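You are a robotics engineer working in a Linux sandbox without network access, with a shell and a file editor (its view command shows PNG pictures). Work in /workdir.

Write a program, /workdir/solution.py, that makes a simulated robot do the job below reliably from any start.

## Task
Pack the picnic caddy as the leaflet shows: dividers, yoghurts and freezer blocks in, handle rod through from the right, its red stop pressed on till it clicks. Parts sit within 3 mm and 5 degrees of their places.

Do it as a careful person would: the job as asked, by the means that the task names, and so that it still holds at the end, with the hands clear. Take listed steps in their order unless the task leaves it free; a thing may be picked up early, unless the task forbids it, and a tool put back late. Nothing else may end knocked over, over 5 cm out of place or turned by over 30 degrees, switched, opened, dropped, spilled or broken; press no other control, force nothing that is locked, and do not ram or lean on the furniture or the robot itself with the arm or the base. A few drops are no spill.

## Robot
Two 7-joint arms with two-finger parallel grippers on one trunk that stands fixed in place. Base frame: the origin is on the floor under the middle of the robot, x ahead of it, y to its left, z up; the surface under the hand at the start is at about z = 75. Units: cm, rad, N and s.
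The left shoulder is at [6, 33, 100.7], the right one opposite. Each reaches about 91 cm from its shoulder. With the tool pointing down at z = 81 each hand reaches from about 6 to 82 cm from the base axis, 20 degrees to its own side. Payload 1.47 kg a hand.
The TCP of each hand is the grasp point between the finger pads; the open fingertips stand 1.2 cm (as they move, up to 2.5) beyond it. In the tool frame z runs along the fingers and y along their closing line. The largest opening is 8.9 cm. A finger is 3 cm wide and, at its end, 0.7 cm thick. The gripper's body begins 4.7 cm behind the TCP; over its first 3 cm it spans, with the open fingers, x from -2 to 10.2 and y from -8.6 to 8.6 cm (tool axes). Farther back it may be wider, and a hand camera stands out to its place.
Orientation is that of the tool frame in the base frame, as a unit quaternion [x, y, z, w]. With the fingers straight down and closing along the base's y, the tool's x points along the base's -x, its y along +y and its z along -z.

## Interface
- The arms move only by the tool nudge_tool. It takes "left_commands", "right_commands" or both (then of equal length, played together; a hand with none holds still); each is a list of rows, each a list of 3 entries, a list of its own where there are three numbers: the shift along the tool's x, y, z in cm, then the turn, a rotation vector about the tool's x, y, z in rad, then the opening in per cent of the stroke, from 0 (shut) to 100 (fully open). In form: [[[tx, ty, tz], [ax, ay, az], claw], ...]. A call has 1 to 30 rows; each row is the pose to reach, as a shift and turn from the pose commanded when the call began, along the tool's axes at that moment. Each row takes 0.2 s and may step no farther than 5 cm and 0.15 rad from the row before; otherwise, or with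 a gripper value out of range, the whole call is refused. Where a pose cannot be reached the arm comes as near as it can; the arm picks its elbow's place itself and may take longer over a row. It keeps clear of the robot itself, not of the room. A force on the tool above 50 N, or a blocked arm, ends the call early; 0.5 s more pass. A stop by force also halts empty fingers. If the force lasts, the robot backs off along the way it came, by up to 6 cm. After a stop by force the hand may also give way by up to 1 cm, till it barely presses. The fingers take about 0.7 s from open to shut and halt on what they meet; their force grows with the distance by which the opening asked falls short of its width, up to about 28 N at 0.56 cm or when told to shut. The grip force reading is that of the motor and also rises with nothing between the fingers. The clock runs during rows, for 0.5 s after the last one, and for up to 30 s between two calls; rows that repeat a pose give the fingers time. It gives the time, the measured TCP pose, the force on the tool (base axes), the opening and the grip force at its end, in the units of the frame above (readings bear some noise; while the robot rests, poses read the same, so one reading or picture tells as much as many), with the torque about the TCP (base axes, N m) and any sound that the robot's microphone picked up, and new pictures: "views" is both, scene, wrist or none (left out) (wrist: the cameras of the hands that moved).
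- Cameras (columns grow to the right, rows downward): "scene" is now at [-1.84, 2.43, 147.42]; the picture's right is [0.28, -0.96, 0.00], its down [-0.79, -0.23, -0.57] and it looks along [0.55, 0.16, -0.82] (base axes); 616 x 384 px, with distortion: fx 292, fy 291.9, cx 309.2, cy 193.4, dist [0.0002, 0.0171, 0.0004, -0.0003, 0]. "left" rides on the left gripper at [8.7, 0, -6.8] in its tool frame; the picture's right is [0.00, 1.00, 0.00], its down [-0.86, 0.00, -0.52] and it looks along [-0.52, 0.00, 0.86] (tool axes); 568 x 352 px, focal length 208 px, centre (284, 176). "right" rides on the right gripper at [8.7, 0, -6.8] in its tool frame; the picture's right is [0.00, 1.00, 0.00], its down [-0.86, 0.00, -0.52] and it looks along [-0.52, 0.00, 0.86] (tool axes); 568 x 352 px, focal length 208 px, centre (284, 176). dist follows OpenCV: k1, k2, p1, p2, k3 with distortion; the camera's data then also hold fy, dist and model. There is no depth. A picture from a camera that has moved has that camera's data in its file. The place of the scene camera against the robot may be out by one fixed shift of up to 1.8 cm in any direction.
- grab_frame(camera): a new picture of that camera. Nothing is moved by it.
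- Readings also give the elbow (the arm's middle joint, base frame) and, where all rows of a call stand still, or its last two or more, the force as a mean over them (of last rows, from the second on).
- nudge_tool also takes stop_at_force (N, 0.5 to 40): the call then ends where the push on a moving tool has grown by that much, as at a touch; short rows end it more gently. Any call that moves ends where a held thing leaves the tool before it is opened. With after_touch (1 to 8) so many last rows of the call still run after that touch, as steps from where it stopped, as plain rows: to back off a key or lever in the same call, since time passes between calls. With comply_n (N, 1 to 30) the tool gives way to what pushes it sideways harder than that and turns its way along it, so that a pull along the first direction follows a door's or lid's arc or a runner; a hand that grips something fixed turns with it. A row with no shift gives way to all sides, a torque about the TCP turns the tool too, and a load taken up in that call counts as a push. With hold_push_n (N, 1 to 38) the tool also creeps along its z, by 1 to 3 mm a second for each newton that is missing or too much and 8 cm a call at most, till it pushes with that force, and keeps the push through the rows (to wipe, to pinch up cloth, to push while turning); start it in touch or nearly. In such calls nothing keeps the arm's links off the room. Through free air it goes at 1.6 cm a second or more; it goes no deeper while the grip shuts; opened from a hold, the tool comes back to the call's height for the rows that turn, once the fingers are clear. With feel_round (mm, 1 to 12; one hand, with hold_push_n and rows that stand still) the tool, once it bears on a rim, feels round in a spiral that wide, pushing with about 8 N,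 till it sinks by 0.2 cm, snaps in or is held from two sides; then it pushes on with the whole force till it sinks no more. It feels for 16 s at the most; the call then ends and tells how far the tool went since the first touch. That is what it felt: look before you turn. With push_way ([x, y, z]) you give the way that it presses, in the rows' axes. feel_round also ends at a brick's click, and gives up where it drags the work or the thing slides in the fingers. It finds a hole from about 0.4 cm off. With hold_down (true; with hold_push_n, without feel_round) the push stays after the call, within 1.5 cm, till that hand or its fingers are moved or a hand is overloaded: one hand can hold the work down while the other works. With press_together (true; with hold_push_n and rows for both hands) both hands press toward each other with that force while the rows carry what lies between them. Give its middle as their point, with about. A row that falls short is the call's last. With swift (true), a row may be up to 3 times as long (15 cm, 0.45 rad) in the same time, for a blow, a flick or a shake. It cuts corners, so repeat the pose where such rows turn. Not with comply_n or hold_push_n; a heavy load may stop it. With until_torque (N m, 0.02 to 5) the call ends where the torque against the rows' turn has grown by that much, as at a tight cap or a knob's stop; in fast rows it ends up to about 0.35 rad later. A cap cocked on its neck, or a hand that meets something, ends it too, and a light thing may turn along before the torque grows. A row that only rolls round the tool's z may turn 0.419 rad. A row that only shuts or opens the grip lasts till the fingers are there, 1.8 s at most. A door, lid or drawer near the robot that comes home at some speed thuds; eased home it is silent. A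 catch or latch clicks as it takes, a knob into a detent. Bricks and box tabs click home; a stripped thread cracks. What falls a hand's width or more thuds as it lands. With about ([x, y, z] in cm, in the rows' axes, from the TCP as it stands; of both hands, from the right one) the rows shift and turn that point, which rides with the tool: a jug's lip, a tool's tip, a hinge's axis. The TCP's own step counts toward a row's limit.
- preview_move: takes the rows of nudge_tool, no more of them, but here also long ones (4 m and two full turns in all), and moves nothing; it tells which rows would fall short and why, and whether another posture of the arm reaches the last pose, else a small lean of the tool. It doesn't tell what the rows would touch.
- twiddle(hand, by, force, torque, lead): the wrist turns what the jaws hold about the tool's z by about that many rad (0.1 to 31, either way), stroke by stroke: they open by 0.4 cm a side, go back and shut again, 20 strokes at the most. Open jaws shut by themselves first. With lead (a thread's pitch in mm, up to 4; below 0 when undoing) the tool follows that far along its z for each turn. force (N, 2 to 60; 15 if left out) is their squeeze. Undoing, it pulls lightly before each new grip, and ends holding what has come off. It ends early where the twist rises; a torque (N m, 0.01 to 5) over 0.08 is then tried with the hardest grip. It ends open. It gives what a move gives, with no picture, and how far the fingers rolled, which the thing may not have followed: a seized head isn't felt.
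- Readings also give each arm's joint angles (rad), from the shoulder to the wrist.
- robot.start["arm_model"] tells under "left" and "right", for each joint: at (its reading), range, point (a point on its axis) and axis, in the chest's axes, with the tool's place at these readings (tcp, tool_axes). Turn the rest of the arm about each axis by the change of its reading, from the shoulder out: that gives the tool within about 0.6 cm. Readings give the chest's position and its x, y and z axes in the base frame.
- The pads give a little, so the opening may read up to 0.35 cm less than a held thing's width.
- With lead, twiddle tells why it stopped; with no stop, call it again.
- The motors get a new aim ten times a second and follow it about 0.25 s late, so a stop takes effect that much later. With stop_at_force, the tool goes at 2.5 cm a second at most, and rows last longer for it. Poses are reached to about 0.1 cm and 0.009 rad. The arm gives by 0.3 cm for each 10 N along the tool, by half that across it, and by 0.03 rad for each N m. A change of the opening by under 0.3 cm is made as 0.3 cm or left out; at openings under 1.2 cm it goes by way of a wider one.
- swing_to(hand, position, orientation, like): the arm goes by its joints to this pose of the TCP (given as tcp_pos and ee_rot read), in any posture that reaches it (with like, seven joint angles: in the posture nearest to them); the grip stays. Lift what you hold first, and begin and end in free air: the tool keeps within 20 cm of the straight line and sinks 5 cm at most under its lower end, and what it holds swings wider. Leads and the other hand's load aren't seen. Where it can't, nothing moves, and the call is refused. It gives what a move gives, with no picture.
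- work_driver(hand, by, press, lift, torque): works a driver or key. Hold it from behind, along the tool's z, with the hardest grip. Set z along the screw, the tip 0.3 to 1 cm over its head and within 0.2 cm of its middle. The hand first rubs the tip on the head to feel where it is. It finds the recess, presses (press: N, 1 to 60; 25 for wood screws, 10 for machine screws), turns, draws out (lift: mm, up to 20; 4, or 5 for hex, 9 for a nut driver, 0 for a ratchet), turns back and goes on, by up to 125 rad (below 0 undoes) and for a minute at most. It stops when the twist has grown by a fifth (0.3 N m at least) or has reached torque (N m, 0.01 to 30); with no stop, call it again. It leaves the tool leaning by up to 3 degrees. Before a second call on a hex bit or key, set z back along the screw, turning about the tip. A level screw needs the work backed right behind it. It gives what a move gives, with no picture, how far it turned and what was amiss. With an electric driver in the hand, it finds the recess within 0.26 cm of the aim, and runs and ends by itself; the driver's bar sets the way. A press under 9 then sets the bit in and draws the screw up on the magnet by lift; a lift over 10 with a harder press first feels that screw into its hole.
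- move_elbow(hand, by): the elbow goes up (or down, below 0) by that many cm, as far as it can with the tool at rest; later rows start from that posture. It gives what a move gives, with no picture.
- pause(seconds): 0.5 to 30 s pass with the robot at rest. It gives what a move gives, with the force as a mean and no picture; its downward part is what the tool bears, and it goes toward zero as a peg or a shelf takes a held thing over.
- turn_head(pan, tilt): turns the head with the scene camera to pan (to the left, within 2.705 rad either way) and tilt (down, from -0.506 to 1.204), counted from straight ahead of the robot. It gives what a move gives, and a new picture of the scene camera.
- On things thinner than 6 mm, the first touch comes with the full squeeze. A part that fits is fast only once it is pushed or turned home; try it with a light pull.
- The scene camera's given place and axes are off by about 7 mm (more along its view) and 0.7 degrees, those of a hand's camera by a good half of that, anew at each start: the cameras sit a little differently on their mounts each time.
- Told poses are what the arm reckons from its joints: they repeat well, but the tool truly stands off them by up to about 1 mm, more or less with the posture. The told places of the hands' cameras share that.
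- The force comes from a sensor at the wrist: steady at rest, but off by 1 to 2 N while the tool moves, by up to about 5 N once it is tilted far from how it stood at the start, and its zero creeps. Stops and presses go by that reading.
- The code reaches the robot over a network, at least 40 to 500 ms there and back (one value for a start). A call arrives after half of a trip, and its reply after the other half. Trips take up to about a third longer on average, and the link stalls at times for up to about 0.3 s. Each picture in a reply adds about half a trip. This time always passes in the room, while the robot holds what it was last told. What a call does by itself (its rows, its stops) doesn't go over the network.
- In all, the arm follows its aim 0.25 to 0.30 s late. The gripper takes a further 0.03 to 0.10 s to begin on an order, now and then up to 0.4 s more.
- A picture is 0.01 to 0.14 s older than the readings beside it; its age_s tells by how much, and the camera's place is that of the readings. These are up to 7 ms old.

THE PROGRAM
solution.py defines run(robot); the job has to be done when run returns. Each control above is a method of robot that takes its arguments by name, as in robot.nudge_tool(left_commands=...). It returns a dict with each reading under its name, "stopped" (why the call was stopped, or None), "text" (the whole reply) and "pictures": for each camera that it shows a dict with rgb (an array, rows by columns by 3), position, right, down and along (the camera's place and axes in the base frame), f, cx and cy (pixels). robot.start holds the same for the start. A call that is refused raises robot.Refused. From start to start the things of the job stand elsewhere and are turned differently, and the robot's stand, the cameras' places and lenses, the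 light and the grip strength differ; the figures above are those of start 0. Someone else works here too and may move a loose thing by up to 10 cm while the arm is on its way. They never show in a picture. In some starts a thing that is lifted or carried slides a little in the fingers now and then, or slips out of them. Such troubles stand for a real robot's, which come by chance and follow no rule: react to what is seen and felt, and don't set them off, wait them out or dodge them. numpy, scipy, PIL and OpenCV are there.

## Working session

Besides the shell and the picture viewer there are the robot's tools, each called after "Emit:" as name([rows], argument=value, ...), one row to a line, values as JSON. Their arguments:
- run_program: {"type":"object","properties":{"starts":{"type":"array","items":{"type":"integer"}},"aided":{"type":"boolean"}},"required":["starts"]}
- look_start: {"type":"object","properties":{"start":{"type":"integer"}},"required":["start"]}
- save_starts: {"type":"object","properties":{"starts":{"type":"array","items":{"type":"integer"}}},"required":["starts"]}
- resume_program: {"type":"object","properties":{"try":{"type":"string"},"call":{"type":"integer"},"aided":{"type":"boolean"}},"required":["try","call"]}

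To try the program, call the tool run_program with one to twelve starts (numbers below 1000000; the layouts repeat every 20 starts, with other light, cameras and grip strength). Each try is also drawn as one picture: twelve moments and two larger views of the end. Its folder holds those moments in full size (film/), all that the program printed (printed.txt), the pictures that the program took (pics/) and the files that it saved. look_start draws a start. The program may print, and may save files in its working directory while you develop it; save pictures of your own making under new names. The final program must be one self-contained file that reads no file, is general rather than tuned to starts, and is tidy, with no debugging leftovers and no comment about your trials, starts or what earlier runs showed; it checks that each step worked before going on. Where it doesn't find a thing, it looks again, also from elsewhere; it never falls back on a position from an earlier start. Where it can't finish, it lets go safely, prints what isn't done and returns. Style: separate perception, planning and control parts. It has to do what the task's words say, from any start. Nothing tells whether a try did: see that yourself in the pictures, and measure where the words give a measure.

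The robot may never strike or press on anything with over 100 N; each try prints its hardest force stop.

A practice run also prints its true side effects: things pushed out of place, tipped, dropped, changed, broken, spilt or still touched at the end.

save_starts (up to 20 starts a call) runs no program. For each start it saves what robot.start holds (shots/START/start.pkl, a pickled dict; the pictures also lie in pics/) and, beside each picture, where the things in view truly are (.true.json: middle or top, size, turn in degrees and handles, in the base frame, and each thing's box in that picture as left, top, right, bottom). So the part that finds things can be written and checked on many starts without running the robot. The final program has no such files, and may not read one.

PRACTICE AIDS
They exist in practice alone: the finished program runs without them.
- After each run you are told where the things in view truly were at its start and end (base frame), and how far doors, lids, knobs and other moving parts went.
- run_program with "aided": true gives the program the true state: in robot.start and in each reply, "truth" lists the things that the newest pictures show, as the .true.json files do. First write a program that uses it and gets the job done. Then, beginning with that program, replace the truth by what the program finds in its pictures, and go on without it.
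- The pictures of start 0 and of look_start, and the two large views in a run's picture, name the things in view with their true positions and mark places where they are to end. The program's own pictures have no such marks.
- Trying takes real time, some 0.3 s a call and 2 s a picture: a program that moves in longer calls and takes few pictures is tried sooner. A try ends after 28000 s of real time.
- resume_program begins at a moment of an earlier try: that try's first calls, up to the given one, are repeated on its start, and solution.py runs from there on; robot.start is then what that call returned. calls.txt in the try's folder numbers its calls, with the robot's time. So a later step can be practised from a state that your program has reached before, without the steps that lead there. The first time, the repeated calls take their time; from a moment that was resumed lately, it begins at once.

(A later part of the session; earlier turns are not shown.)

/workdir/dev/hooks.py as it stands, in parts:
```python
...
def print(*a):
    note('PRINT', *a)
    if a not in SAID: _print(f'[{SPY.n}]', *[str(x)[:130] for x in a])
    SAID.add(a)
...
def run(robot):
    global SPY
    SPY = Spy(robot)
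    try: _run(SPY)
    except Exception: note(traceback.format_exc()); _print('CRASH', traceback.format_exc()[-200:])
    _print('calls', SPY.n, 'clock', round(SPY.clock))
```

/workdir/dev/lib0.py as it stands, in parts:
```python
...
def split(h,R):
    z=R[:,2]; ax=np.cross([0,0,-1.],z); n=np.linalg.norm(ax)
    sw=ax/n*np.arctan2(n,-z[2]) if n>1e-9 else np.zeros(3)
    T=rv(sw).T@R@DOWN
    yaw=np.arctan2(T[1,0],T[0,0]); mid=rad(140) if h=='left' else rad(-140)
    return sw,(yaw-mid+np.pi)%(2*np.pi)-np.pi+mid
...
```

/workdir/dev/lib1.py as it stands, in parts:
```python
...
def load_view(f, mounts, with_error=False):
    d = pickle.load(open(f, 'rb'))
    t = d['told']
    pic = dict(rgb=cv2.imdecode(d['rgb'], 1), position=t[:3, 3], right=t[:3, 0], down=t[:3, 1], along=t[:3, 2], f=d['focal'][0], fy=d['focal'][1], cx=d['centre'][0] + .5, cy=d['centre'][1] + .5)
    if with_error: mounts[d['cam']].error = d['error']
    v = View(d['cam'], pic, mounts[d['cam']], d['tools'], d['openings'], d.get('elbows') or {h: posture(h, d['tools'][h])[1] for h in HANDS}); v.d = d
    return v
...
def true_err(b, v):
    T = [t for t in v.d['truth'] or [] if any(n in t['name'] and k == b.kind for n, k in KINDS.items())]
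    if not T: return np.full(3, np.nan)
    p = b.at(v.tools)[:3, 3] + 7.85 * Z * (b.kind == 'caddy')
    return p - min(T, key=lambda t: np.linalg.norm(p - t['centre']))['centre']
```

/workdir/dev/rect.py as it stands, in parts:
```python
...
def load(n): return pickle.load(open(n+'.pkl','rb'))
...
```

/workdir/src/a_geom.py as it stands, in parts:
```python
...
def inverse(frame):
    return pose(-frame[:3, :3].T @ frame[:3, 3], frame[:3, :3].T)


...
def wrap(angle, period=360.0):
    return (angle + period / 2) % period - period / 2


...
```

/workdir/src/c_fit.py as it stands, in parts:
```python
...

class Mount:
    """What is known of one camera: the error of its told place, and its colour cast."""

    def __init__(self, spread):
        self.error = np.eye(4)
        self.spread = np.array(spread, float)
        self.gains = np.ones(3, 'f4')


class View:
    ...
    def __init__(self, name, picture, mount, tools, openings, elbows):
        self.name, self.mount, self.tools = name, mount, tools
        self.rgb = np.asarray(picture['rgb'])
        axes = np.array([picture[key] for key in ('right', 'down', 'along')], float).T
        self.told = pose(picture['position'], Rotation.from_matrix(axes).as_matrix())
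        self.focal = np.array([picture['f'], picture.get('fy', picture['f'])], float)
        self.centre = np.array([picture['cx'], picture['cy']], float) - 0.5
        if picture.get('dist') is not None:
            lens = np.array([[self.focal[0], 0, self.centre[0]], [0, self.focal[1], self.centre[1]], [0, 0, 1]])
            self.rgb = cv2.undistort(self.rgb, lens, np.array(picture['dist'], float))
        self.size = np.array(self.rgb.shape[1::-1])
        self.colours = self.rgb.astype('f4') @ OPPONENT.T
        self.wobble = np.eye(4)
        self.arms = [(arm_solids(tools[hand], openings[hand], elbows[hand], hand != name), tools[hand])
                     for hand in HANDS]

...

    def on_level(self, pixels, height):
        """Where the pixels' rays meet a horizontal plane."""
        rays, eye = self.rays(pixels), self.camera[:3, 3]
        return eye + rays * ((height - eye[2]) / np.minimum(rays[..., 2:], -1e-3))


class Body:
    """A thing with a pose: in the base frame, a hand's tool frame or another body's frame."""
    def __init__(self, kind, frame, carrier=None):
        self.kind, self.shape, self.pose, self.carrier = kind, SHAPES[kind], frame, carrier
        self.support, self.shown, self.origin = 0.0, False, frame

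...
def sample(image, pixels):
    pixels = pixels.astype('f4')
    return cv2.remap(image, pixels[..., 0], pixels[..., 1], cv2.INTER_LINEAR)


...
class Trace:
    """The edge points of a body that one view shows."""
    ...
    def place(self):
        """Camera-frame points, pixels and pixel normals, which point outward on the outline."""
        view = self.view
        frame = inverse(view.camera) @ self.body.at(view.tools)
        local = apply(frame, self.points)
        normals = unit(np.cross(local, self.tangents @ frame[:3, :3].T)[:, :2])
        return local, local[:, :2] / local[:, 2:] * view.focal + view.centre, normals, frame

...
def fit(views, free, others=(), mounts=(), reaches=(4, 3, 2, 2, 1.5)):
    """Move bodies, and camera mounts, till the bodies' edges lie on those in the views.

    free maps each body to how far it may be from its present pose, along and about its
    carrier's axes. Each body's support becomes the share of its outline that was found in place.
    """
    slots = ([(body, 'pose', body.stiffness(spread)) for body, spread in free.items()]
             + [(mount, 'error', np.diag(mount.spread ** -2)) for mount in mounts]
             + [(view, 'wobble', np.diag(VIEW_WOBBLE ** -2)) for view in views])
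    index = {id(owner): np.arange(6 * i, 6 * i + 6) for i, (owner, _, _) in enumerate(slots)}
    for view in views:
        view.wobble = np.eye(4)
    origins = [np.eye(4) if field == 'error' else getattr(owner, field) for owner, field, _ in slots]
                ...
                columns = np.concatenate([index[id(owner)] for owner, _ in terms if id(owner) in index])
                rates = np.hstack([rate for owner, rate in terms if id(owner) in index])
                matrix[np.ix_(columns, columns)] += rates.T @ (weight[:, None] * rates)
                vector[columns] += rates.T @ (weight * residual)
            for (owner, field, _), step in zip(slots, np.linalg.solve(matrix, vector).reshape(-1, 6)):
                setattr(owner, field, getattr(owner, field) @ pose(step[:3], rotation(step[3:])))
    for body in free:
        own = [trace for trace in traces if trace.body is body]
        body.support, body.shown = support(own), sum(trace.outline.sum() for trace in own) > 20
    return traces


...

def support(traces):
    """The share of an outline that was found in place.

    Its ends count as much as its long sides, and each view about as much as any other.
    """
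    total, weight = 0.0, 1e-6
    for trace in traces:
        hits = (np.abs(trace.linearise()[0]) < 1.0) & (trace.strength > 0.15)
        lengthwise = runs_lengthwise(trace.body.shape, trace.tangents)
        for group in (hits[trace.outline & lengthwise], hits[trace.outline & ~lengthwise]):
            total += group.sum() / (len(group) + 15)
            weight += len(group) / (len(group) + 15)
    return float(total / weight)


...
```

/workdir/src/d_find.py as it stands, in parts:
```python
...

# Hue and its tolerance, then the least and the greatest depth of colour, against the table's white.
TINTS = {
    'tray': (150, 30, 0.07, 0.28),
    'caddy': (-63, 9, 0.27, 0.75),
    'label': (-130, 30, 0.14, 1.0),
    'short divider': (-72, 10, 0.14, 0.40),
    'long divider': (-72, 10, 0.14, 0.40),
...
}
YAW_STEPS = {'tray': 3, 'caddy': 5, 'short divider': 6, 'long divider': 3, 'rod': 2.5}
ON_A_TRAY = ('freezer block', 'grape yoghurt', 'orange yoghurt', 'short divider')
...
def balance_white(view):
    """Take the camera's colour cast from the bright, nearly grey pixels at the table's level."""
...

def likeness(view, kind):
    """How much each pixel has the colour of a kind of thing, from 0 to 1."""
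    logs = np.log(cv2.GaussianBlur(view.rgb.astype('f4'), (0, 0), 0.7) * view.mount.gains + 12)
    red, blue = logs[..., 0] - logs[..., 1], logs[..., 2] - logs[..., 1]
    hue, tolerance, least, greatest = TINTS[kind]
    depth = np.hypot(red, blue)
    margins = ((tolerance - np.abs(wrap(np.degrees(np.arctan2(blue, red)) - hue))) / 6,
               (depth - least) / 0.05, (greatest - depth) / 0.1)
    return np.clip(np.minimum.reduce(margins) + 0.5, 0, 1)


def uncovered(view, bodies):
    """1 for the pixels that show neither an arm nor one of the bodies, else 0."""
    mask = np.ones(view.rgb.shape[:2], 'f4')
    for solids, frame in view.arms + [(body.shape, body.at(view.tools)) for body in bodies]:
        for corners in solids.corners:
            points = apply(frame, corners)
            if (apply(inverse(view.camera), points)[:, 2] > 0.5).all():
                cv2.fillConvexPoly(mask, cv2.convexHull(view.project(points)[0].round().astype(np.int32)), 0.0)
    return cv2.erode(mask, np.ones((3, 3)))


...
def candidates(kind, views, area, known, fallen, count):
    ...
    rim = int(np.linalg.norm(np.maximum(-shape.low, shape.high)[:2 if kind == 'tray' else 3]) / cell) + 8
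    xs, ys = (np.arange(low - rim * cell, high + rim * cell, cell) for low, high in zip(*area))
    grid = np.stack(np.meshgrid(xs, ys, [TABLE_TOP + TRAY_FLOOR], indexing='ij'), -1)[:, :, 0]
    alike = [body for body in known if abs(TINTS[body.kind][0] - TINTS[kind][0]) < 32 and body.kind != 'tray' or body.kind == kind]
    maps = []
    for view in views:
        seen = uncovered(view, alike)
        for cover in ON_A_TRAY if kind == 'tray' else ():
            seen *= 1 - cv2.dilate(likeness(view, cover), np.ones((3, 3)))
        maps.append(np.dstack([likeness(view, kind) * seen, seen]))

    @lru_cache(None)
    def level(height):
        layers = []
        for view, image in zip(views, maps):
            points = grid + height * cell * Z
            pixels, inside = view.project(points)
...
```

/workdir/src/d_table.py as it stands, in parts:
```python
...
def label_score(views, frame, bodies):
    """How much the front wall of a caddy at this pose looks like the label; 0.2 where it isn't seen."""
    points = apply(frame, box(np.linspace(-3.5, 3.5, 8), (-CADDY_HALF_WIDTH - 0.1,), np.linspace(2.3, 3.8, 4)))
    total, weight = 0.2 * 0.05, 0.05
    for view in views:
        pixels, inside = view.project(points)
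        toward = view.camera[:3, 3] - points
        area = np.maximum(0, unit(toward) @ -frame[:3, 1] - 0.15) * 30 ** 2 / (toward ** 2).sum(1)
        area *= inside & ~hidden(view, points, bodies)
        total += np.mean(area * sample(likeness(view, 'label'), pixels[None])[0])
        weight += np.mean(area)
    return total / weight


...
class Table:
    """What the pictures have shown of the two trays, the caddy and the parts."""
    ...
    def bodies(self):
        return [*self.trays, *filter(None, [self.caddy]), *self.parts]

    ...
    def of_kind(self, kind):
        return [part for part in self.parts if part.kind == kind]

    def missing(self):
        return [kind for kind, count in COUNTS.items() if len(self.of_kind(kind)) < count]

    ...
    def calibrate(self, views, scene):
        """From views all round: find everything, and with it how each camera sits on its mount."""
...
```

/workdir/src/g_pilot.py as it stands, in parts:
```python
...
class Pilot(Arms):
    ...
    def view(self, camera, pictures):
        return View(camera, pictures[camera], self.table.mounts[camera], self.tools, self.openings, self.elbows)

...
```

```bash
cd /workdir && sed -n '/STEP press the stop/,$p' runs/019_start3/notes.txt | cut -c1-260 | head -80; for s in 0 2 3 4 5 6; do echo == $s; grep -E '   !|PRINT|FORGET|RECOVER' runs/019_start$s/notes.txt | grep -v 'push on the tool' | cut -c1-220 | awk '{k=$4$5$6$7$8; if (c[k]++<2) print}' | head -12; done
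```

```text
404 745 STEP press the stop on
410 757   see l | stop s0.97 d0.18/0.0 err[-0.   -0.02 -0.02] tilt 0
412 761   feel left 7 False short [-0.01 -0.02  0.  ] [ 0.9  0.3 -0.4]
413 762   grip left stop asked 0 got 2.28 27.7
418 771   see l+r | caddy s0.99 d0.07/0.0 err[-0.06 -0.09  0.02] tilt 0 | stop@l s0.86 d0.17/0.3 err[-0.05 -0.07  0.04] tilt 90
421 773   see l+r | caddy s0.99 d0.01/0.0 err[-0.06 -0.08  0.02] tilt 0 | stop@l s0.90 d0.08/0.4 err[0.04 0.03 0.03] tilt 90
426 791   feel right 2.5 True short [ 0.   -0.57 -0.1 ] [ 0.1 -0.5  0.9]
428 791   see l+r | caddy s1.00 d0.03/0.1 err[-0.09 -0.07  0.04] tilt 0 | stop@l s0.97 d0.95/0.3 err[ 0.03 -0.9   0.07] tilt 90
429 796   feel left 6 False short [0.03 0.03 0.02] [ 1.7  0.6 -1.6]
429 796   rest stop in caddy [-12.99   0.04  14.  ] [-1. -0. -0.] 0.97
430 797    ! nudge_tool heard: thud | heard: thud
434 808   feel left 2.5 False short [-0.04  0.09  0.03] [-0.1  1.8  0. ]
434 808 PRINT press the stop on: the left hand does not meet the end of the handle
434 808 RECOVER
439 811   see s+l+r | caddy s1.00 d0.04/0.1 err[-0.1  -0.03  0.04] tilt 0
439 811   see s+l+r | freezer block s0.94 d0.14/0.9 err[-0.06 -0.15  0.03] tilt 0 | freezer block s0.90 d0.04/1.1 err[-0.04 -0.03  0.04] tilt 0 | grape yoghurt s1.00 d0.05/0.0 err[-0.01 -0.02  0.01] tilt 0 | grape yoghurt s0.95 d0.19/0.0 err[-0.08 -0.2   0.01]
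442 820   see l | caddy s0.93 d0.08/0.1 err[-0.1  -0.11  0.04] tilt 0 | stop s0.55 d0.00/0.0 err[-1.33 -6.23 12.7 ] tilt 180
442 820 PRINT press the stop on: the stop is not where it was
442 820 RECOVER
446 822   see s+l+r | caddy s0.99 d0.05/0.0 err[-0.11 -0.06  0.04] tilt 0
446 822   see s+l+r | freezer block s0.94 d0.04/0.4 err[-0.07 -0.14  0.03] tilt 0 | freezer block s0.87 d0.08/0.4 err[-0.12 -0.03  0.05] tilt 0 | grape yoghurt s0.86 d0.05/0.0 err[-0.04 -0.01  0.01] tilt 0 | grape yoghurt s0.98 d0.12/0.0 err[-0.07 -0.12  0.01]
449 832   see l | caddy s0.92 d0.17/0.6 err[-0.06 -0.15  0.05] tilt 0 | stop s0.00? d0.00/0.0 err[-1.33 -8.53 12.69] tilt 180
449 832 PRINT press the stop on: the stop is not where it was
449 832 RECOVER
453 834   see s+l+r | caddy s0.99 d0.08/0.1 err[-0.04 -0.07  0.05] tilt 0
453 834   see s+l+r | freezer block s0.93 d2.90/15.2 err[-2.2   1.92  0.03] tilt 0 | freezer block s0.99 d0.08/0.3 err[-0.02 -0.12  0.06] tilt 0 | grape yoghurt s0.98 d0.02/0.0 err[-0.01 -0.04  0.  ] tilt 0 | grape yoghurt s0.94 d0.01/0.0 err[-0.04 -0.14  0.03
456 842   see l | caddy s0.92 d0.07/0.1 err[-0.09 -0.13  0.06] tilt 0 | stop s0.00? d0.00/0.0 err[-1.68 -8.72 12.7 ] tilt 180
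456 842 PRINT press the stop on: the stop is not where it was
456 842 RECOVER
460 844   see s+l+r | caddy s0.99 d0.07/0.1 err[-0.08 -0.06  0.05] tilt 0
460 844   see s+l+r | freezer block s0.89 d0.08/0.8 err[-2.16  1.88  0.04] tilt 0 | freezer block s0.97 d0.03/0.1 err[-0.03 -0.09  0.06] tilt 0 | grape yoghurt s0.94 d0.04/0.0 err[-0.06  0.01  0.02] tilt 0 | grape yoghurt s0.90 d0.04/0.0 err[-0.07 -0.09  0.03]
463 852   see l | caddy s0.93 d0.07/0.1 err[-0.11 -0.12  0.05] tilt 0 | stop s0.00? d0.00/0.0 err[-1.57 -8.73 12.7 ] tilt 180
463 852 PRINT press the stop on: the stop is not where it was
463 852 RECOVER
467 853   see s+l+r | caddy s0.96 d0.08/0.0 err[-0.08 -0.05  0.04] tilt 0
467 853   see s+l+r | freezer block s0.91 d0.07/0.3 err[-2.23  1.87  0.03] tilt 0 | freezer block s0.99 d0.04/0.4 err[-0.06 -0.06  0.05] tilt 0 | grape yoghurt s0.94 d0.02/0.0 err[-0.06 -0.    0.01] tilt 0 | grape yoghurt s0.88 d0.03/0.0 err[-0.06 -0.11  0.02]
470 860   see l | caddy s0.92 d0.05/0.1 err[-0.1  -0.09  0.06] tilt 0 | stop s0.00? d0.00/0.0 err[-1.73 -8.72 12.7 ] tilt 180
470 860 PRINT press the stop on: the stop is not where it was
474 873 PRINT Not done: press the stop on
== 0
397 740    ! nudge_tool heard: snap | heard: snap
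401 754 PRINT The caddy is packed.
== 2
436 909    ! nudge_tool heard: snap | heard: snap
441 926 PRINT The caddy is packed.
== 3
430 797    ! nudge_tool heard: thud | heard: thud
434 808 PRINT press the stop on: the left hand does not meet the end of the handle
434 808 RECOVER
442 820 PRINT press the stop on: the stop is not where it was
442 820 RECOVER
474 873 PRINT Not done: press the stop on
== 4
448 966    ! nudge_tool heard: snap | heard: snap
452 982 PRINT The caddy is packed.
== 5
389 865    ! nudge_tool heard: snap | heard: snap
395 882 PRINT The caddy is packed.
== 6
416 778    ! nudge_tool heard: snap | heard: snap
422 794 PRINT The caddy is packed.
```

```bash
cd /workdir && cat dev/mont.py && ls runs/019_start3 | grep -E 'o04(2|1)' && python - <<'E'
import cv2,numpy as np,pickle
ims=[]
for n in (420,427,421,428):
    im=cv2.imread(f'runs/019_start3/o{n:04d}.jpg'); ims.append(cv2.resize(im,None,fx=.7,fy=.7))
cv2.imwrite('m0.png',np.vstack([np.hstack(ims[:2]),np.hstack(ims[2:])]))
E
```

```text
import sys
from PIL import Image
# usage: mont.py out cols scale rot files...
out,cols,sc,rot=sys.argv[1],int(sys.argv[2]),float(sys.argv[3]),int(sys.argv[4]); fs=sys.argv[5:]
ims=[Image.open(f).convert('RGB') for f in fs]
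ims=[i.rotate(rot) if i.size==(568,352) else i for i in ims]
w=int(max(i.size[0] for i in ims)*sc);h=int(max(i.size[1] for i in ims)*sc)
W=Image.new('RGB',(w*cols,h*((len(ims)+cols-1)//cols)))
for k,i in enumerate(ims): W.paste(i.resize((int(i.size[0]*sc),int(i.size[1]*sc)),Image.BICUBIC),(w*(k%cols),h*(k//cols)))
W.save(out)
o0410.jpg
o0417.jpg
o0418.jpg
o0420.jpg
o0421.jpg
o0427.jpg
o0428.jpg
```

View /workdir/m0.png

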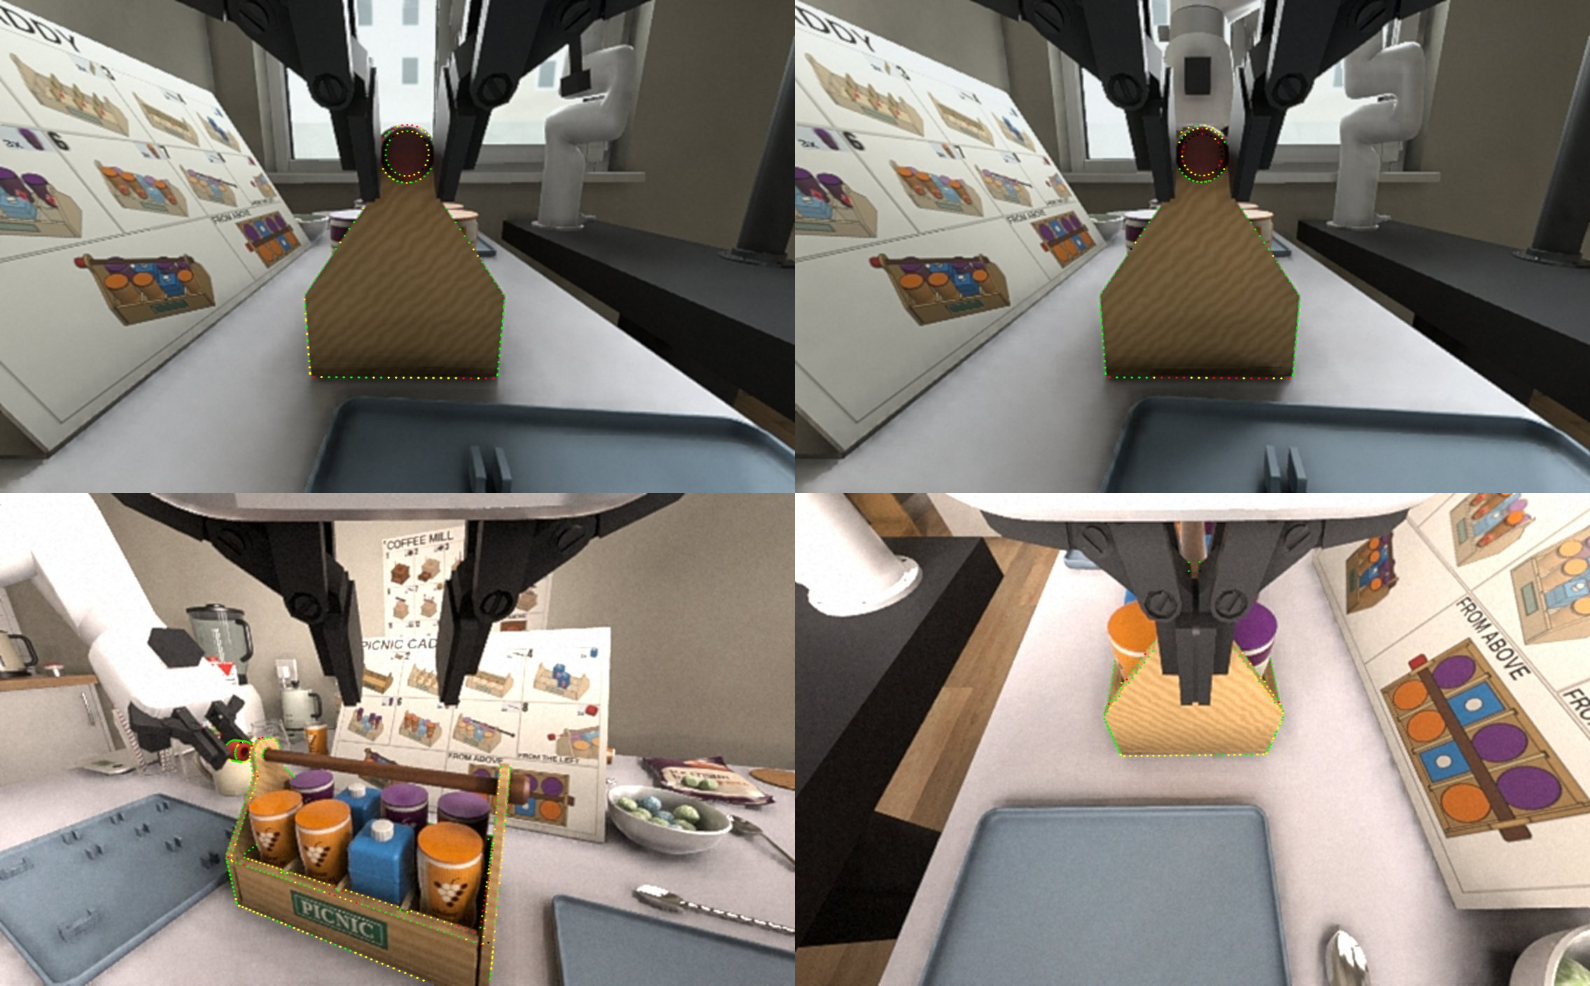

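```bash
cd /workdir && cat > dev/jumps.py <<'E'
import re,sys,glob,numpy as np
for f in sorted(sum((glob.glob(f'/workdir/runs/{a}*/notes.txt') for a in sys.argv[1:]),[])):
    print('==',f.split('/')[-2])
    for ln in open(f):
        if ' see ' not in ln: continue
        head=ln.split('|')[0].split()
        for part in ln.split('|')[1:]:
            m=re.match(r'\s*(.*?) s([\d.]+)(\??) d([\d.]+)/([\d.]+) (?:err\[(.*?)\])?',part)
            name,s,q,d,a,e=m.groups(); e=np.array(e.split(),float) if e else np.zeros(3)
            if float(d)>.4 or float(a)>4 or (np.abs(e).max()>.35 and not q) or (float(s)<.7 and not q): print('  ',head[0],head[-1],part.strip())
E
python dev/jumps.py 018 019 | cut -c1-150 | head -90
```

```text
== 018_start1
   281 l orange yoghurt@l s0.98 d0.49/0.6 err[ 0.05 -0.14  0.13] tilt 1
   428 l+r stop@l s0.95 d0.08/4.8 err[ 0.01 -0.03  0.1 ] tilt 89
== 018_start14
   192 r grape yoghurt@r s0.89 d0.40/1.1 err[ 0.36 -0.29 -0.31] tilt 0
   294 l+l+l+l rod s0.68 d0.17/0.2 err[0.43 0.15 1.04] tilt 90
   298 l rod s0.66 d0.53/2.7 err[-0.07 -0.04  1.03] tilt 90
   308 l+r rod@l s0.90 d1.01/6.6 err[0.   0.08 0.01] tilt 84
== 019_start0
== 019_start2
== 019_start3
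   252 l grape yoghurt s0.90 d0.44/0.0 err[-0.07 -0.11  0.02] tilt 0
   428 l+r stop@l s0.97 d0.95/0.3 err[ 0.03 -0.9   0.07] tilt 90
   442 l stop s0.55 d0.00/0.0 err[-1.33 -6.23 12.7 ] tilt 180
   446 s+l+r stop s0.84 d2.29/0.5 err[-1.57 -8.47 12.71] tilt 180
   453 s+l+r freezer block s0.93 d2.90/15.2 err[-2.2   1.92  0.03] tilt 0
   453 s+l+r stop s0.79 d0.38/0.0 err[-1.64 -8.66 12.68] tilt 180
   460 s+l+r freezer block s0.89 d0.08/0.8 err[-2.16  1.88  0.04] tilt 0
   460 s+l+r stop s0.85 d0.13/0.3 err[-1.54 -8.68 12.7 ] tilt 180
   467 s+l+r freezer block s0.91 d0.07/0.3 err[-2.23  1.87  0.03] tilt 0
   467 s+l+r stop s0.85 d0.18/0.1 err[-1.72 -8.69 12.69] tilt 180
== 019_start4
   431 l+r stop@l s1.00 d0.68/4.9 err[-0.03 -0.56 -0.01] tilt 90
   434 l+r stop@l s1.00 d0.04/0.0 err[ 0.08 -0.69  0.02] tilt 85
== 019_start5
== 019_start6
   216 r grape yoghurt@r s0.90 d0.38/1.5 err[ 0.38 -0.27 -0.33] tilt 0
```

```bash
cd /workdir && cat dev/lib1.py && cat > dev/k1.py <<'E'
exec(open('/workdir/dev/lib1.py').read())
import collections
def tinted(trace):
    _,px,n,_=trace.place()
    at=(px-2.5*n)[trace.outline]
    return sample(likeness(trace.view,trace.body.kind),at[None])[0]
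R=collections.defaultdict(list)
for f in sorted(glob.glob('/workdir/runs/01[89]*/v*.pkl'))[::5]:
    d=pickle.load(open(f,'rb'))
    if len(d['bodies'])<10: continue
    v=load_view(f); v=v[0] if isinstance(v,tuple) else v
    B=[Body(k,p) for k,p,h,c in d['bodies']]
    for b,(k,p,h,c) in zip(B,d['bodies']):
        if k=='tray': continue
        t=Trace(v,b,[o for o in B if o is not b])
        if t.outline.sum()>20: R[k].append((tinted(t).mean(),f[14:],bool(h),c))
for k,r in R.items():
    a=np.array([x[0] for x in r]); print(k,len(a),np.percentile(a,[0,2,10,50,90]).round(2),[(round(float(x[0]),2),x[1]) for x in sorted(r)[:4]])
E
python dev/k1.py
```

```text
import glob, json, pickle, sys, time
exec(''.join(open(f).read() for f in sorted(glob.glob('/workdir/src/*.py'))))
np.set_printoptions(precision=2, suppress=True, linewidth=200)
KINDS = {'picnic caddy': 'caddy', 'short divider': 'short divider', 'long divider': 'long divider', 'freezer block': 'freezer block',
         'grape yoghurt': 'grape yoghurt', 'orange yoghurt': 'orange yoghurt', 'handle rod': 'rod', 'red end stop': 'stop'}
def true_bodies(s):
    T = json.load(open(f'/workdir/shots/{s % 20}/pics/000_scene.true.json'))['things']
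    L = [t for t in T if 'long div' in t['name']][0]; I = [t for t in T if 'sealed' in t['name'] or 'freezer' in t['name']]
    B = [Body('tray', flat(*L['centre'][:2], 75, L['yaw']) @ shift(y=-8)), Body('tray', flat(*np.mean([t['centre'][:2] for t in I], 0), 75, I[0]['yaw']))]
    for t in T:
        k = [v for n, v in KINDS.items() if n in t['name']]
        if k:
            c = list(t['centre'])
            if k[0] == 'caddy': c[2] = 75
            B.append(Body(k[0], flat(*c, t['yaw']) if k[0] != 'rod' else flat(*c, L['yaw']) @ turn(Y, 90)))
    return B
def new_mounts():
    m = {hand: Mount(spreads(0.4, 0.4, 0.5, 0.6, 0.6, 0.6)) for hand in HANDS}
    m['scene'] = Mount(spreads(1.2, 1.2, 1.2, 0.8, 0.8, 0.8)); return m
def start_views(s, mounts):
    st = pickle.load(open(f'/workdir/shots/{s}/start.pkl', 'rb'))
    class R: start = st
    a = Arms(R)
    return [View(c, st['pictures'][c], mounts[c], a.tools, a.openings, a.elbows) for c in ('scene', 'left', 'right')], a
def load_view(f, mounts, with_error=False):
    d = pickle.load(open(f, 'rb'))
    t = d['told']
    pic = dict(rgb=cv2.imdecode(d['rgb'], 1), position=t[:3, 3], right=t[:3, 0], down=t[:3, 1], along=t[:3, 2], f=d['focal'][0], fy=d['focal'][1], cx=d['centre'][0] + .5, cy=d['centre'][1] + .5)
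    if with_error: mounts[d['cam']].error = d['error']
    v = View(d['cam'], pic, mounts[d['cam']], d['tools'], d['openings'], d.get('elbows') or {h: posture(h, d['tools'][h])[1] for h in HANDS}); v.d = d
    return v
def labels(view, bodies, step=2):
    """ray cast: index of body per sampled pixel, and the hit point in the body's frame"""
    px = np.stack(np.meshgrid(np.arange(0, view.size[0], step), np.arange(0, view.size[1], step)), -1)
    rays = view.rays(px.reshape(-1, 2)); eye = view.camera[:3, 3]
    best = np.full(len(rays), 1e9); lab = np.full(len(rays), -1); hit = np.zeros((len(rays), 3))
    for i, (sol, fr) in enumerate([(b.shape, b.at(view.tools)) for b in bodies] + view.arms):
        back = inverse(fr); e = apply(back, eye); r = rays @ back[:3, :3].T
        idx = np.nonzero(sol.may_block(e, e + 200 * r))[0]
        if not len(idx): continue
        rate = (r[idx].astype('f4') @ sol.normals).reshape(len(idx), *sol.planes.shape[:2]); rate[rate == 0] = 1e-9
        cr = -(sol.planes[..., :3] @ e + sol.planes[..., 3]) / rate
        en = np.where(rate < 0, cr, 0).max(2); lv = np.where(rate > 0, cr, 1e9).min(2)
        t = np.where(lv > en, en, 1e9).min(1); w = t < best[idx]
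        best[idx[w]] = t[w]; lab[idx[w]] = i if i < len(bodies) else -2; hit[idx[w]] = e + r[idx[w]] * t[w, None]
    return lab.reshape(px.shape[:2]), hit.reshape(*px.shape[:2], 3), px
def draw(view, bodies, s=2):
    im = cv2.resize(view.rgb[..., ::-1], None, fx=s, fy=s, interpolation=cv2.INTER_CUBIC).copy()
    for b in bodies:
        t = Trace(view, b, [o for o in bodies if o is not b])
        if len(t.points):
            for p in t.place()[1]: cv2.circle(im, tuple(np.round(((p + .5) * s - .5) * 8).astype(int)), 6, (0, 255, 0), -1, cv2.LINE_AA, 3)
    return im if view.name == 'scene' else im[::-1, ::-1]
def load_table(d, mounts=None):
    T = Table()
    if mounts: T.mounts = mounts
    B = [Body(b[0], inverse(d['tools'][b[2]]) @ b[1], b[2]) if b[2] else Body(b[0], b[1]) for b in d['bodies']]
    T.trays, T.caddy, T.parts = B[:2], B[2], B[3:]
    for p in T.parts:
        if not p.carrier and not T.caddy.carrier: T.rest(p, p.pose)
    return T
def true_err(b, v):
    T = [t for t in v.d['truth'] or [] if any(n in t['name'] and k == b.kind for n, k in KINDS.items())]
    if not T: return np.full(3, np.nan)
    p = b.at(v.tools)[:3, 3] + 7.85 * Z * (b.kind == 'caddy')
    return p - min(T, key=lambda t: np.linalg.norm(p - t['centre']))['centre']Traceback (most recent call last):
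  File "/workdir/dev/k1.py", line 11, in <module>
    v=load_view(f); v=v[0] if isinstance(v,tuple) else v
TypeError: load_view() missing 1 required positional argument: 'mounts'
```

```bash
cd /workdir && sed -i "s/v=load_view(f); v=v\[0\] if isinstance(v,tuple) else v/v=load_view(f,new_mounts(),True); v.mount.gains=d['gains']/; s/\[::5\]/[::4]/" dev/k1.py && time python dev/k1.py
```

```text
long divider 128 [0.05 0.1  0.31 0.86 0.97] [(0.05, '019_start2/v0379.pkl'), (0.07, '019_start0/v0340.pkl'), (0.1, '019_start0/v0298.pkl'), (0.1, '019_start6/v0308.pkl')]
short divider 339 [0.13 0.26 0.55 0.92 0.99] [(0.13, '019_start3/v0118.pkl'), (0.16, '019_start2/v0075.pkl'), (0.18, '019_start2/v0069.pkl'), (0.2, '019_start0/v0314.pkl')]
rod 175 [0.   0.09 0.37 0.81 0.97] [(0.0, '018_start14/v0092.pkl'), (0.0, '018_start14/v0098.pkl'), (0.0, '018_start14/v0107.pkl'), (0.07, '019_start0/v0383.pkl')]
caddy 202 [0.48 0.56 0.74 0.92 0.98] [(0.48, '019_start6/v0317.pkl'), (0.49, '018_start14/v0255.pkl'), (0.51, '019_start6/v0370.pkl'), (0.53, '019_start6/v0239.pkl')]
grape yoghurt 299 [0.13 0.39 0.55 0.78 0.95] [(0.13, '019_start6/v0110.pkl'), (0.16, '019_start6/v0116.pkl'), (0.24, '019_start4/v0028.pkl'), (0.33, '019_start6/v0116.pkl')]
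orange yoghurt 287 [0.18 0.37 0.54 0.86 0.99] [(0.18, '019_start6/v0261.pkl'), (0.24, '018_start1/v0338.pkl'), (0.24, '019_start6/v0110.pkl'), (0.33, '019_start5/v0046.pkl')]
stop 111 [0.   0.   0.33 0.94 1.  ] [(0.0, '019_start3/v0437.pkl'), (0.0, '019_start3/v0444.pkl'), (0.0, '019_start3/v0451.pkl'), (0.0, '019_start3/v0458.pkl')]
freezer block 147 [0.02 0.39 0.52 0.8  0.97] [(0.02, '019_start0/v0213.pkl'), (0.37, '019_start3/v0465.pkl'), (0.37, '018_start1/v0253.pkl'), (0.39, '019_start2/v0214.pkl')]
real	0m22.117s
user	0m42.022s
sys	0m0.154s
```

```bash
cd /workdir && grep -h calibrated runs/01[789]*/notes.txt | sed 's/|/\n/g' | grep -E 'rod|stop' | paste - - ; ls runs/018_start14 | grep -E '^o00[0-4]' | tr '\n' ' '; python - <<'E'
import cv2,glob,numpy as np
fs=sorted(glob.glob('runs/018_start14/o00[0-3]*.jpg'))[:9]
ims=[cv2.resize(cv2.imread(f),(795,493)) for f in fs[4:8]]
cv2.imwrite('m0.png',np.vstack([np.hstack(ims[:2]),np.hstack(ims[2:])]))
E
```

```text
 rod err[0.04 0.05 0.06] tilt 90 	 stop err[ 0.03  0.09 -0.  ] tilt 0
 rod err[ 0.02 -0.03  0.02] tilt 90 	 stop err[-0.03  0.07 -0.01] tilt 0
 rod err[ 0.01 -1.02  0.28] tilt 90 	 stop err[-0.13  0.01 -0.02] tilt 0
 rod err[-0.   -0.03 -0.05] tilt 90 	 stop err[-0.04  0.07 -0.02] tilt 0
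 rod err[-0.11  0.   -0.  ] tilt 90 	 stop err[-0.1   0.02 -0.02] tilt 0
 rod err[ 0.02  0.03 -0.1 ] tilt 90 	 stop err[-0.01  0.02 -0.03] tilt 0
 rod err[ 0.02 -0.   -0.02] tilt 90 	 stop err[-0.04  0.08 -0.  ] tilt 0
 rod err[0.29 0.25 1.05] tilt 90 	 stop err[-0.16  0.02 -0.02] tilt 0
 rod err[0.04 0.06 0.07] tilt 90 	 stop err[ 0.02  0.12 -0.01] tilt 0
 rod err[ 0.   -0.02 -0.04] tilt 90 	 stop err[-0.03  0.08 -0.02] tilt 0
 rod err[-0.11  0.02 -0.01] tilt 90 	 stop err[-0.11  0.02 -0.02] tilt 0
 rod err[ 0.09  0.01 -0.09] tilt 90 	 stop err[ 0.06  0.03 -0.03] tilt 0
 rod err[ 0.02  0.03 -0.11] tilt 90 	 stop err[-0.01  0.03 -0.02] tilt 0
 rod err[-0.06  0.03 -0.02] tilt 90 	 stop err[-0.11 -0.02 -0.03] tilt 0
o0006.jpg o0008.jpg o0010.jpg o0012.jpg o0018.jpg o0020.jpg o0022.jpg o0024.jpg o0027.jpg o0030.jpg o0038.jpg o0039.jpg o0041.jpg o0042.jpg o0044.jpg o0045.jpg 
```

View /workdir/m0.png

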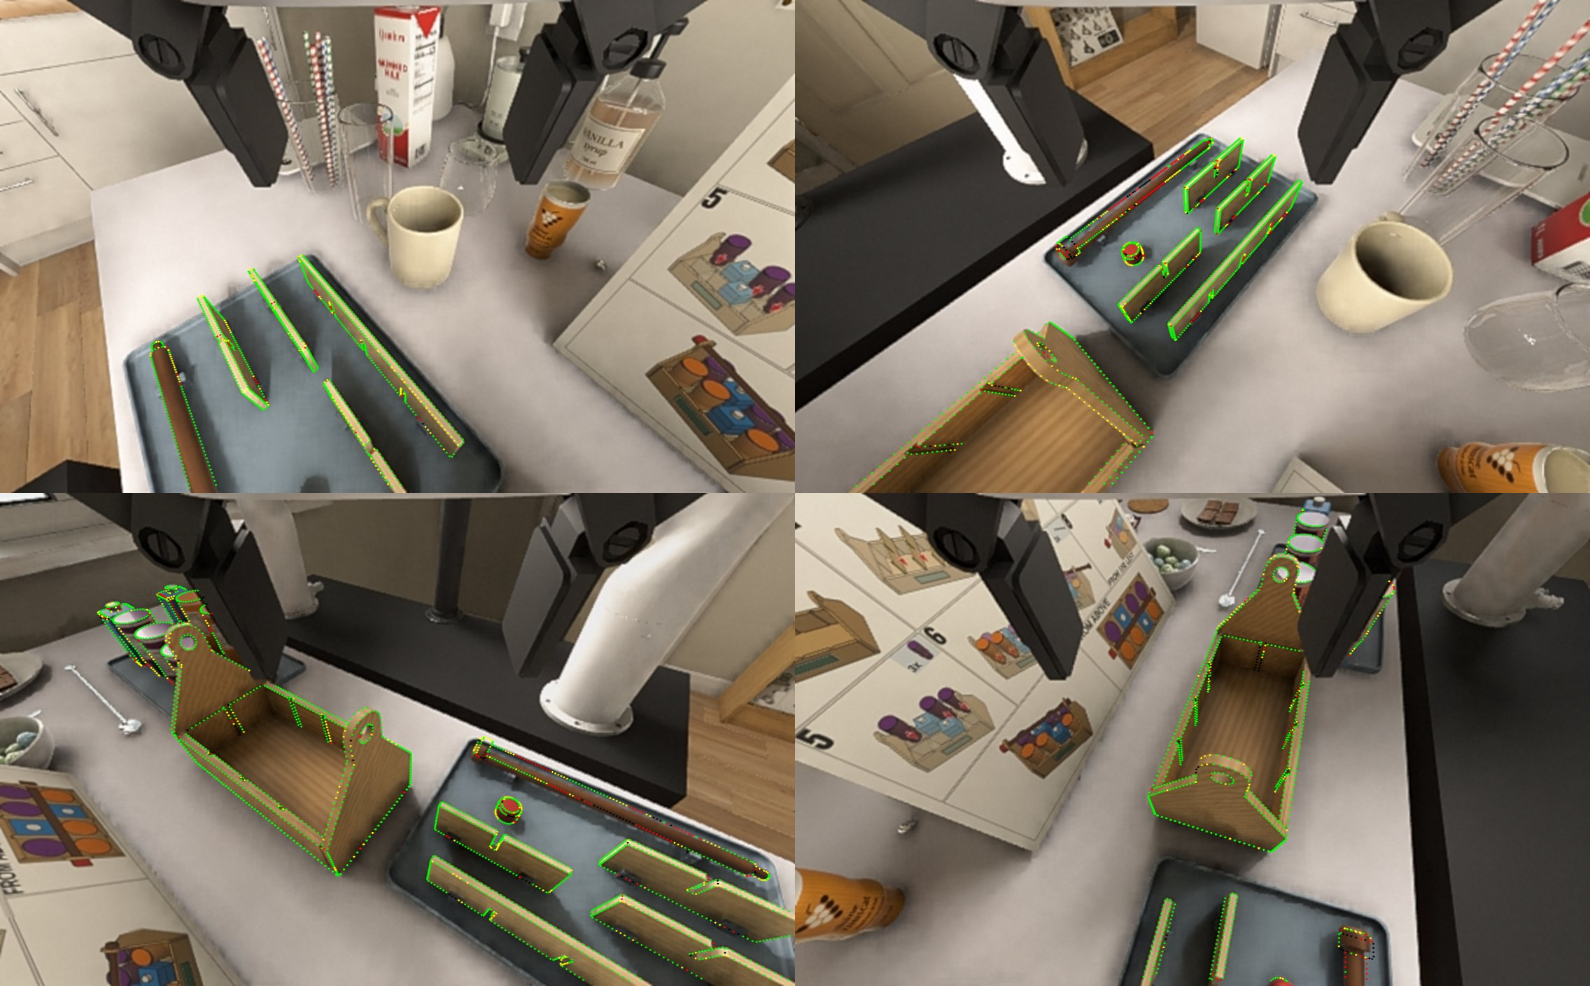

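```bash
cd /workdir && cat dev/p4.py dev/s1.py; python - <<'E'
p='src/c_fit.py'; s=open(p).read()
# colour tables move in front of the fitting
d=open('src/d_find.py').read()
tints=d[d.index("# Hue and its tolerance"):d.index("YAW_STEPS")]
like=d[d.index("def likeness"):d.index("def uncovered")]
d=d.replace(tints,'').replace(like,'')
d=d.replace("likeness(view, cover)","view.likeness(cover)").replace("likeness(view, kind)","view.likeness(kind)")
open('src/d_find.py','w').write(d)
t=open('src/d_table.py').read().replace("likeness(view, 'label')","view.likeness('label')"); open('src/d_table.py','w').write(t)
s=s.replace("\n\n\nclass Mount:","\n\n"+tints+"\n\nclass Mount:")
s=s.replace('''        self.wobble = np.eye(4)
        self.arms''','''        self.wobble, self.likenesses = np.eye(4), {}
        self.arms''')
s=s.replace('''    def on_level(self''','''    def likeness(self, kind):
        """How much each pixel has the colour of a kind of thing, from 0 to 1."""
        if kind not in self.likenesses:
            logs = np.log(cv2.GaussianBlur(self.rgb.astype('f4'), (0, 0), 0.7) * self.mount.gains + 12)
            red, blue = logs[..., 0] - logs[..., 1], logs[..., 2] - logs[..., 1]
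            hue, tolerance, least, greatest = TINTS[kind]
            depth = np.hypot(red, blue)
            margins = ((tolerance - np.abs(wrap(np.degrees(np.arctan2(blue, red)) - hue))) / 6,
                       (depth - least) / 0.05, (greatest - depth) / 0.1)
            self.likenesses[kind] = np.clip(np.minimum.reduce(margins) + 0.5, 0, 1)
        return self.likenesses[kind]

    def on_level(self''')
s=s.replace("self.support, self.shown, self.origin = 0.0, False, frame","self.support, self.tint, self.shown, self.origin = 0.0, 0.0, False, frame")
s=s.replace('''        body.support, body.shown = support(own), sum(trace.outline.sum() for trace in own) > 20
''','''        body.tint, body.shown = tint(own), sum(trace.outline.sum() for trace in own) > 20
        body.support = support(own) * min(1.0, 0.4 + 4 * body.tint)
''')
s=s.replace('''def support(traces):''','''def tint(traces):
    """The share of the pixels just inside an outline that have the body's colour."""
    total, count = 0.0, 1e-6
    for trace in traces:
        _, pixels, normals, _ = trace.place()
        total += sample(trace.view.likeness(trace.body.kind), (pixels - 2 * normals)[None])[0] @ trace.outline
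        count += trace.outline.sum()
    return float(total / count)


def support(traces):''')
s=s.replace("Each body's support becomes the share of its outline that was found in place.","Each body's support becomes the share of its outline that was found in place,\n    or less where its colour is lacking.")
open(p,'w').write(s)
E
cat > dev/k2.py <<'E'
# regression: calibrate on the logged survey views
exec(open('/workdir/dev/lib1.py').read())
def one(run):
    fs=sorted(glob.glob(run+'/v*.pkl'))[:12]; T=Table(); V=[load_view(f,T.mounts) for f in fs]
    for v in V[:3]: balance_white(v)
    t0=time.time()
    try: T.calibrate(V[3:11],V[11])
    except Trouble as e: return f'{run} {e}'
    E=[(np.abs(true_err(b,V[0])).max(),b) for b in T.bodies[2:]]; w=max(E,key=lambda e:e[0])
    rod=T.of_kind('rod')[0]
    return f"{run[14:]} {T.missing()} worst {w[0]:.2f} {w[1].kind} | rod {true_err(rod,V[0])} s{rod.support:.2f} t{rod.tint:.2f} dir {(inverse(T.frame)@rod.pose)[:3,2]} | min s {min(b.support for b in T.bodies[2:]):.2f} t {min(b.tint for b in T.bodies[2:]):.2f} {time.time()-t0:.0f}s"
if __name__=='__main__':
    import multiprocessing as mp
    cv2.setNumThreads(1)
    with mp.Pool(2) as p:
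        for r in p.imap(one,sorted(sum((glob.glob(f'/workdir/runs/{a}*') for a in sys.argv[1:]),[]))): print(r,flush=True)
E
OMP_NUM_THREADS=1 OPENBLAS_NUM_THREADS=1 python dev/k2.py 017 018 019
```

```text
exec(open('/workdir/dev/lib1.py').read())
for s in map(int, sys.argv[1:]):
    T=Table(); B=true_bodies(s); T.trays=B[:2]; T.caddy=[b for b in B if b.kind=='caddy'][0]; T.parts=[b for b in B[2:] if b.kind!='caddy']
    if not stands_square(T): T.caddy.pose=square_place(T)
    C=T.caddy.pose; out=f'{s} {C[:2,3].round(0)} trays {T.trays[0].pose[1,3]:.0f} {T.trays[1].pose[1,3]:.0f}:'
    def best(h, eye, target, other, op):
        L=limbs(OTHER[h],other,op); sky=Skyline(T); pts=gripper_shape(5.0).skeleton
        o=[(c+effort(h,t,0)+max(0,5-gap_between(limbs(h,t,5),L))/3,c,effort(h,t,0),gap_between(limbs(h,t,5),L),t) for c,t in outlooks(*apply(C,[eye,target]))]
        b=min(o,key=lambda x:x[0]); e=apply(inverse(C),apply(b[4],CAMERA_PLACE))-target
        return f' {h[0]} c{b[1]:.1f} e{b[2]:.1f} g{b[3]:.0f} az{np.degrees(np.arctan2(e[0],-e[1])):.0f} l{sky.lack(apply(b[4],pts)):.0f}|'
    for kind,place in DIVIDERS:
        ps=equivalents(kind,place); c,w=plan_pick(T,T.spare(kind),[C@p for p in ps]); hand=w.hand
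        place=min(ps,key=lambda p: delivery_effort(T,hand,C@p@w.grip))
        x = place[0, 3] + 2.0 * SIDES[hand] * (kind == 'long divider')
        out+=best(OTHER[hand],(x + 19 * SIDES[hand], -19, 25), (x, 0, 6),C@shift(z=6)@place@w.grip,0.5)
        T.rest(w.part,C@place)
    out+=best('left',(11,-18,28),(15,0,13),C@rod_place(15)@rod_grip(ROD_NECK-1.8,180),1.3)
    out+=best('right',(12,-21,24),(-5,0,12),C@rod_place(-9)@rod_grip(ROD_TIP+4.5,0),1.3)
    print(out,flush=True)
# offline: held part, perturbed in the fingers; does confirm get it back?
exec(open('/workdir/dev/lib1.py').read())
import os
rng=np.random.default_rng(1)
for run in sys.argv[1:]:
    ns=sorted(int(f[-8:-4]) for f in glob.glob(f'/workdir/runs/{run}/v*.pkl')); last=None; seen=set()
    for n in ns:
        if n-1 in ns: continue
        grp=[n]
        while grp[-1]+1 in ns: grp.append(grp[-1]+1)
        m=new_mounts(); V=[load_view(f'/workdir/runs/{run}/v{k:04d}.pkl',m,True) for k in grp]
        if len(V[0].d['bodies'])<10 or len(V)>2: continue
        T=load_table(V[0].d,m); held=[p for p in T.parts if p.carrier in HANDS]
        if not held: continue
        p=held[0]; key=(p.kind,sum(q.carrier is T.caddy for q in T.parts))
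        if key in seen: continue
        seen.add(key)
        t0=time.time(); T.confirm(V,T.caddy,p); ref=p.pose; out=f'{run} {n} {p.kind} {len(V)}v s{p.support:.2f} {true_err(p,V[0])} {time.time()-t0:.1f}s:'
        for k in range(4):
            a=[0.3,0.6,1.0,1.5][k]
            p.pose=shift(*PAD_MIDDLE)@shift(rng.uniform(-a,a),0,rng.uniform(-a,a))@turn(Y,rng.uniform(-12,12)*a)@shift(*-PAD_MIDDLE)@ref
            t0=time.time(); T.confirm(V,p); out+=f' | {gap(ref,p.pose)[0]:.2f}/{angle_between(ref[:3,2],p.pose[:3,2]):.1f} s{p.support:.2f}'
        print(out,f'{time.time()-t0:.1f}s',flush=True)
017_start0 [] worst 0.13 short divider | rod [0.04 0.06 0.06] s0.95 t0.89 dir [1.   0.01 0.  ] | min s 0.47 t 0.85 12s
017_start1 [] worst 0.19 short divider | rod [ 0.02 -0.02  0.01] s0.91 t0.87 dir [ 1.    0.01 -0.  ] | min s 0.49 t 0.85 13s
017_start14 [] worst 0.99 rod | rod [-0.   -0.99  0.33] s0.87 t0.88 dir [1.   0.04 0.  ] | min s 0.71 t 0.82 12s
017_start2 [] worst 0.11 short divider | rod [-0.01 -0.02 -0.05] s0.95 t0.88 dir [ 1.   -0.06  0.  ] | min s 0.90 t 0.64 12s
017_start3 [] worst 0.12 long divider | rod [-0.11  0.01 -0.  ] s0.92 t0.89 dir [ 1.   -0.07  0.  ] | min s 0.59 t 0.84 12s
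017_start5 [] worst 0.11 grape yoghurt | rod [ 0.02  0.03 -0.1 ] s0.92 t0.83 dir [ 1.  0. -0.] | min s 0.51 t 0.75 12s
018_start1 [] worst 0.18 short divider | rod [ 0.02 -0.   -0.02] s0.94 t0.87 dir [ 1.    0.01 -0.  ] | min s 0.47 t 0.83 11s
018_start14 [] worst 1.05 rod | rod [0.29 0.25 1.05] s0.55 t0.32 dir [0.99 0.07 0.1 ] | min s 0.55 t 0.32 11s
019_start0 [] worst 0.16 short divider | rod [0.04 0.06 0.07] s0.94 t0.88 dir [1.   0.01 0.  ] | min s 0.56 t 0.85 12s
019_start2 [] worst 0.10 short divider | rod [ 0.   -0.02 -0.04] s0.96 t0.89 dir [ 1.   -0.05  0.  ] | min s 0.90 t 0.64 12s
019_start3 [] worst 0.13 long divider | rod [-0.11  0.02 -0.01] s0.92 t0.89 dir [ 1.   -0.07  0.  ] | min s 0.58 t 0.84 11s
019_start4 [] worst 0.17 short divider | rod [ 0.09  0.01 -0.09] s0.96 t0.37 dir [ 1.    0.01 -0.  ] | min s 0.71 t 0.37 11s
019_start5 [] worst 0.11 rod | rod [ 0.02  0.03 -0.11] s0.92 t0.83 dir [ 1.  0. -0.] | min s 0.51 t 0.75 11s
019_start6 [] worst 0.15 orange yoghurt | rod [-0.06  0.03 -0.02] s0.98 t0.85 dir [ 1.   -0.05  0.  ] | min s 0.71 t 0.70 11s
```

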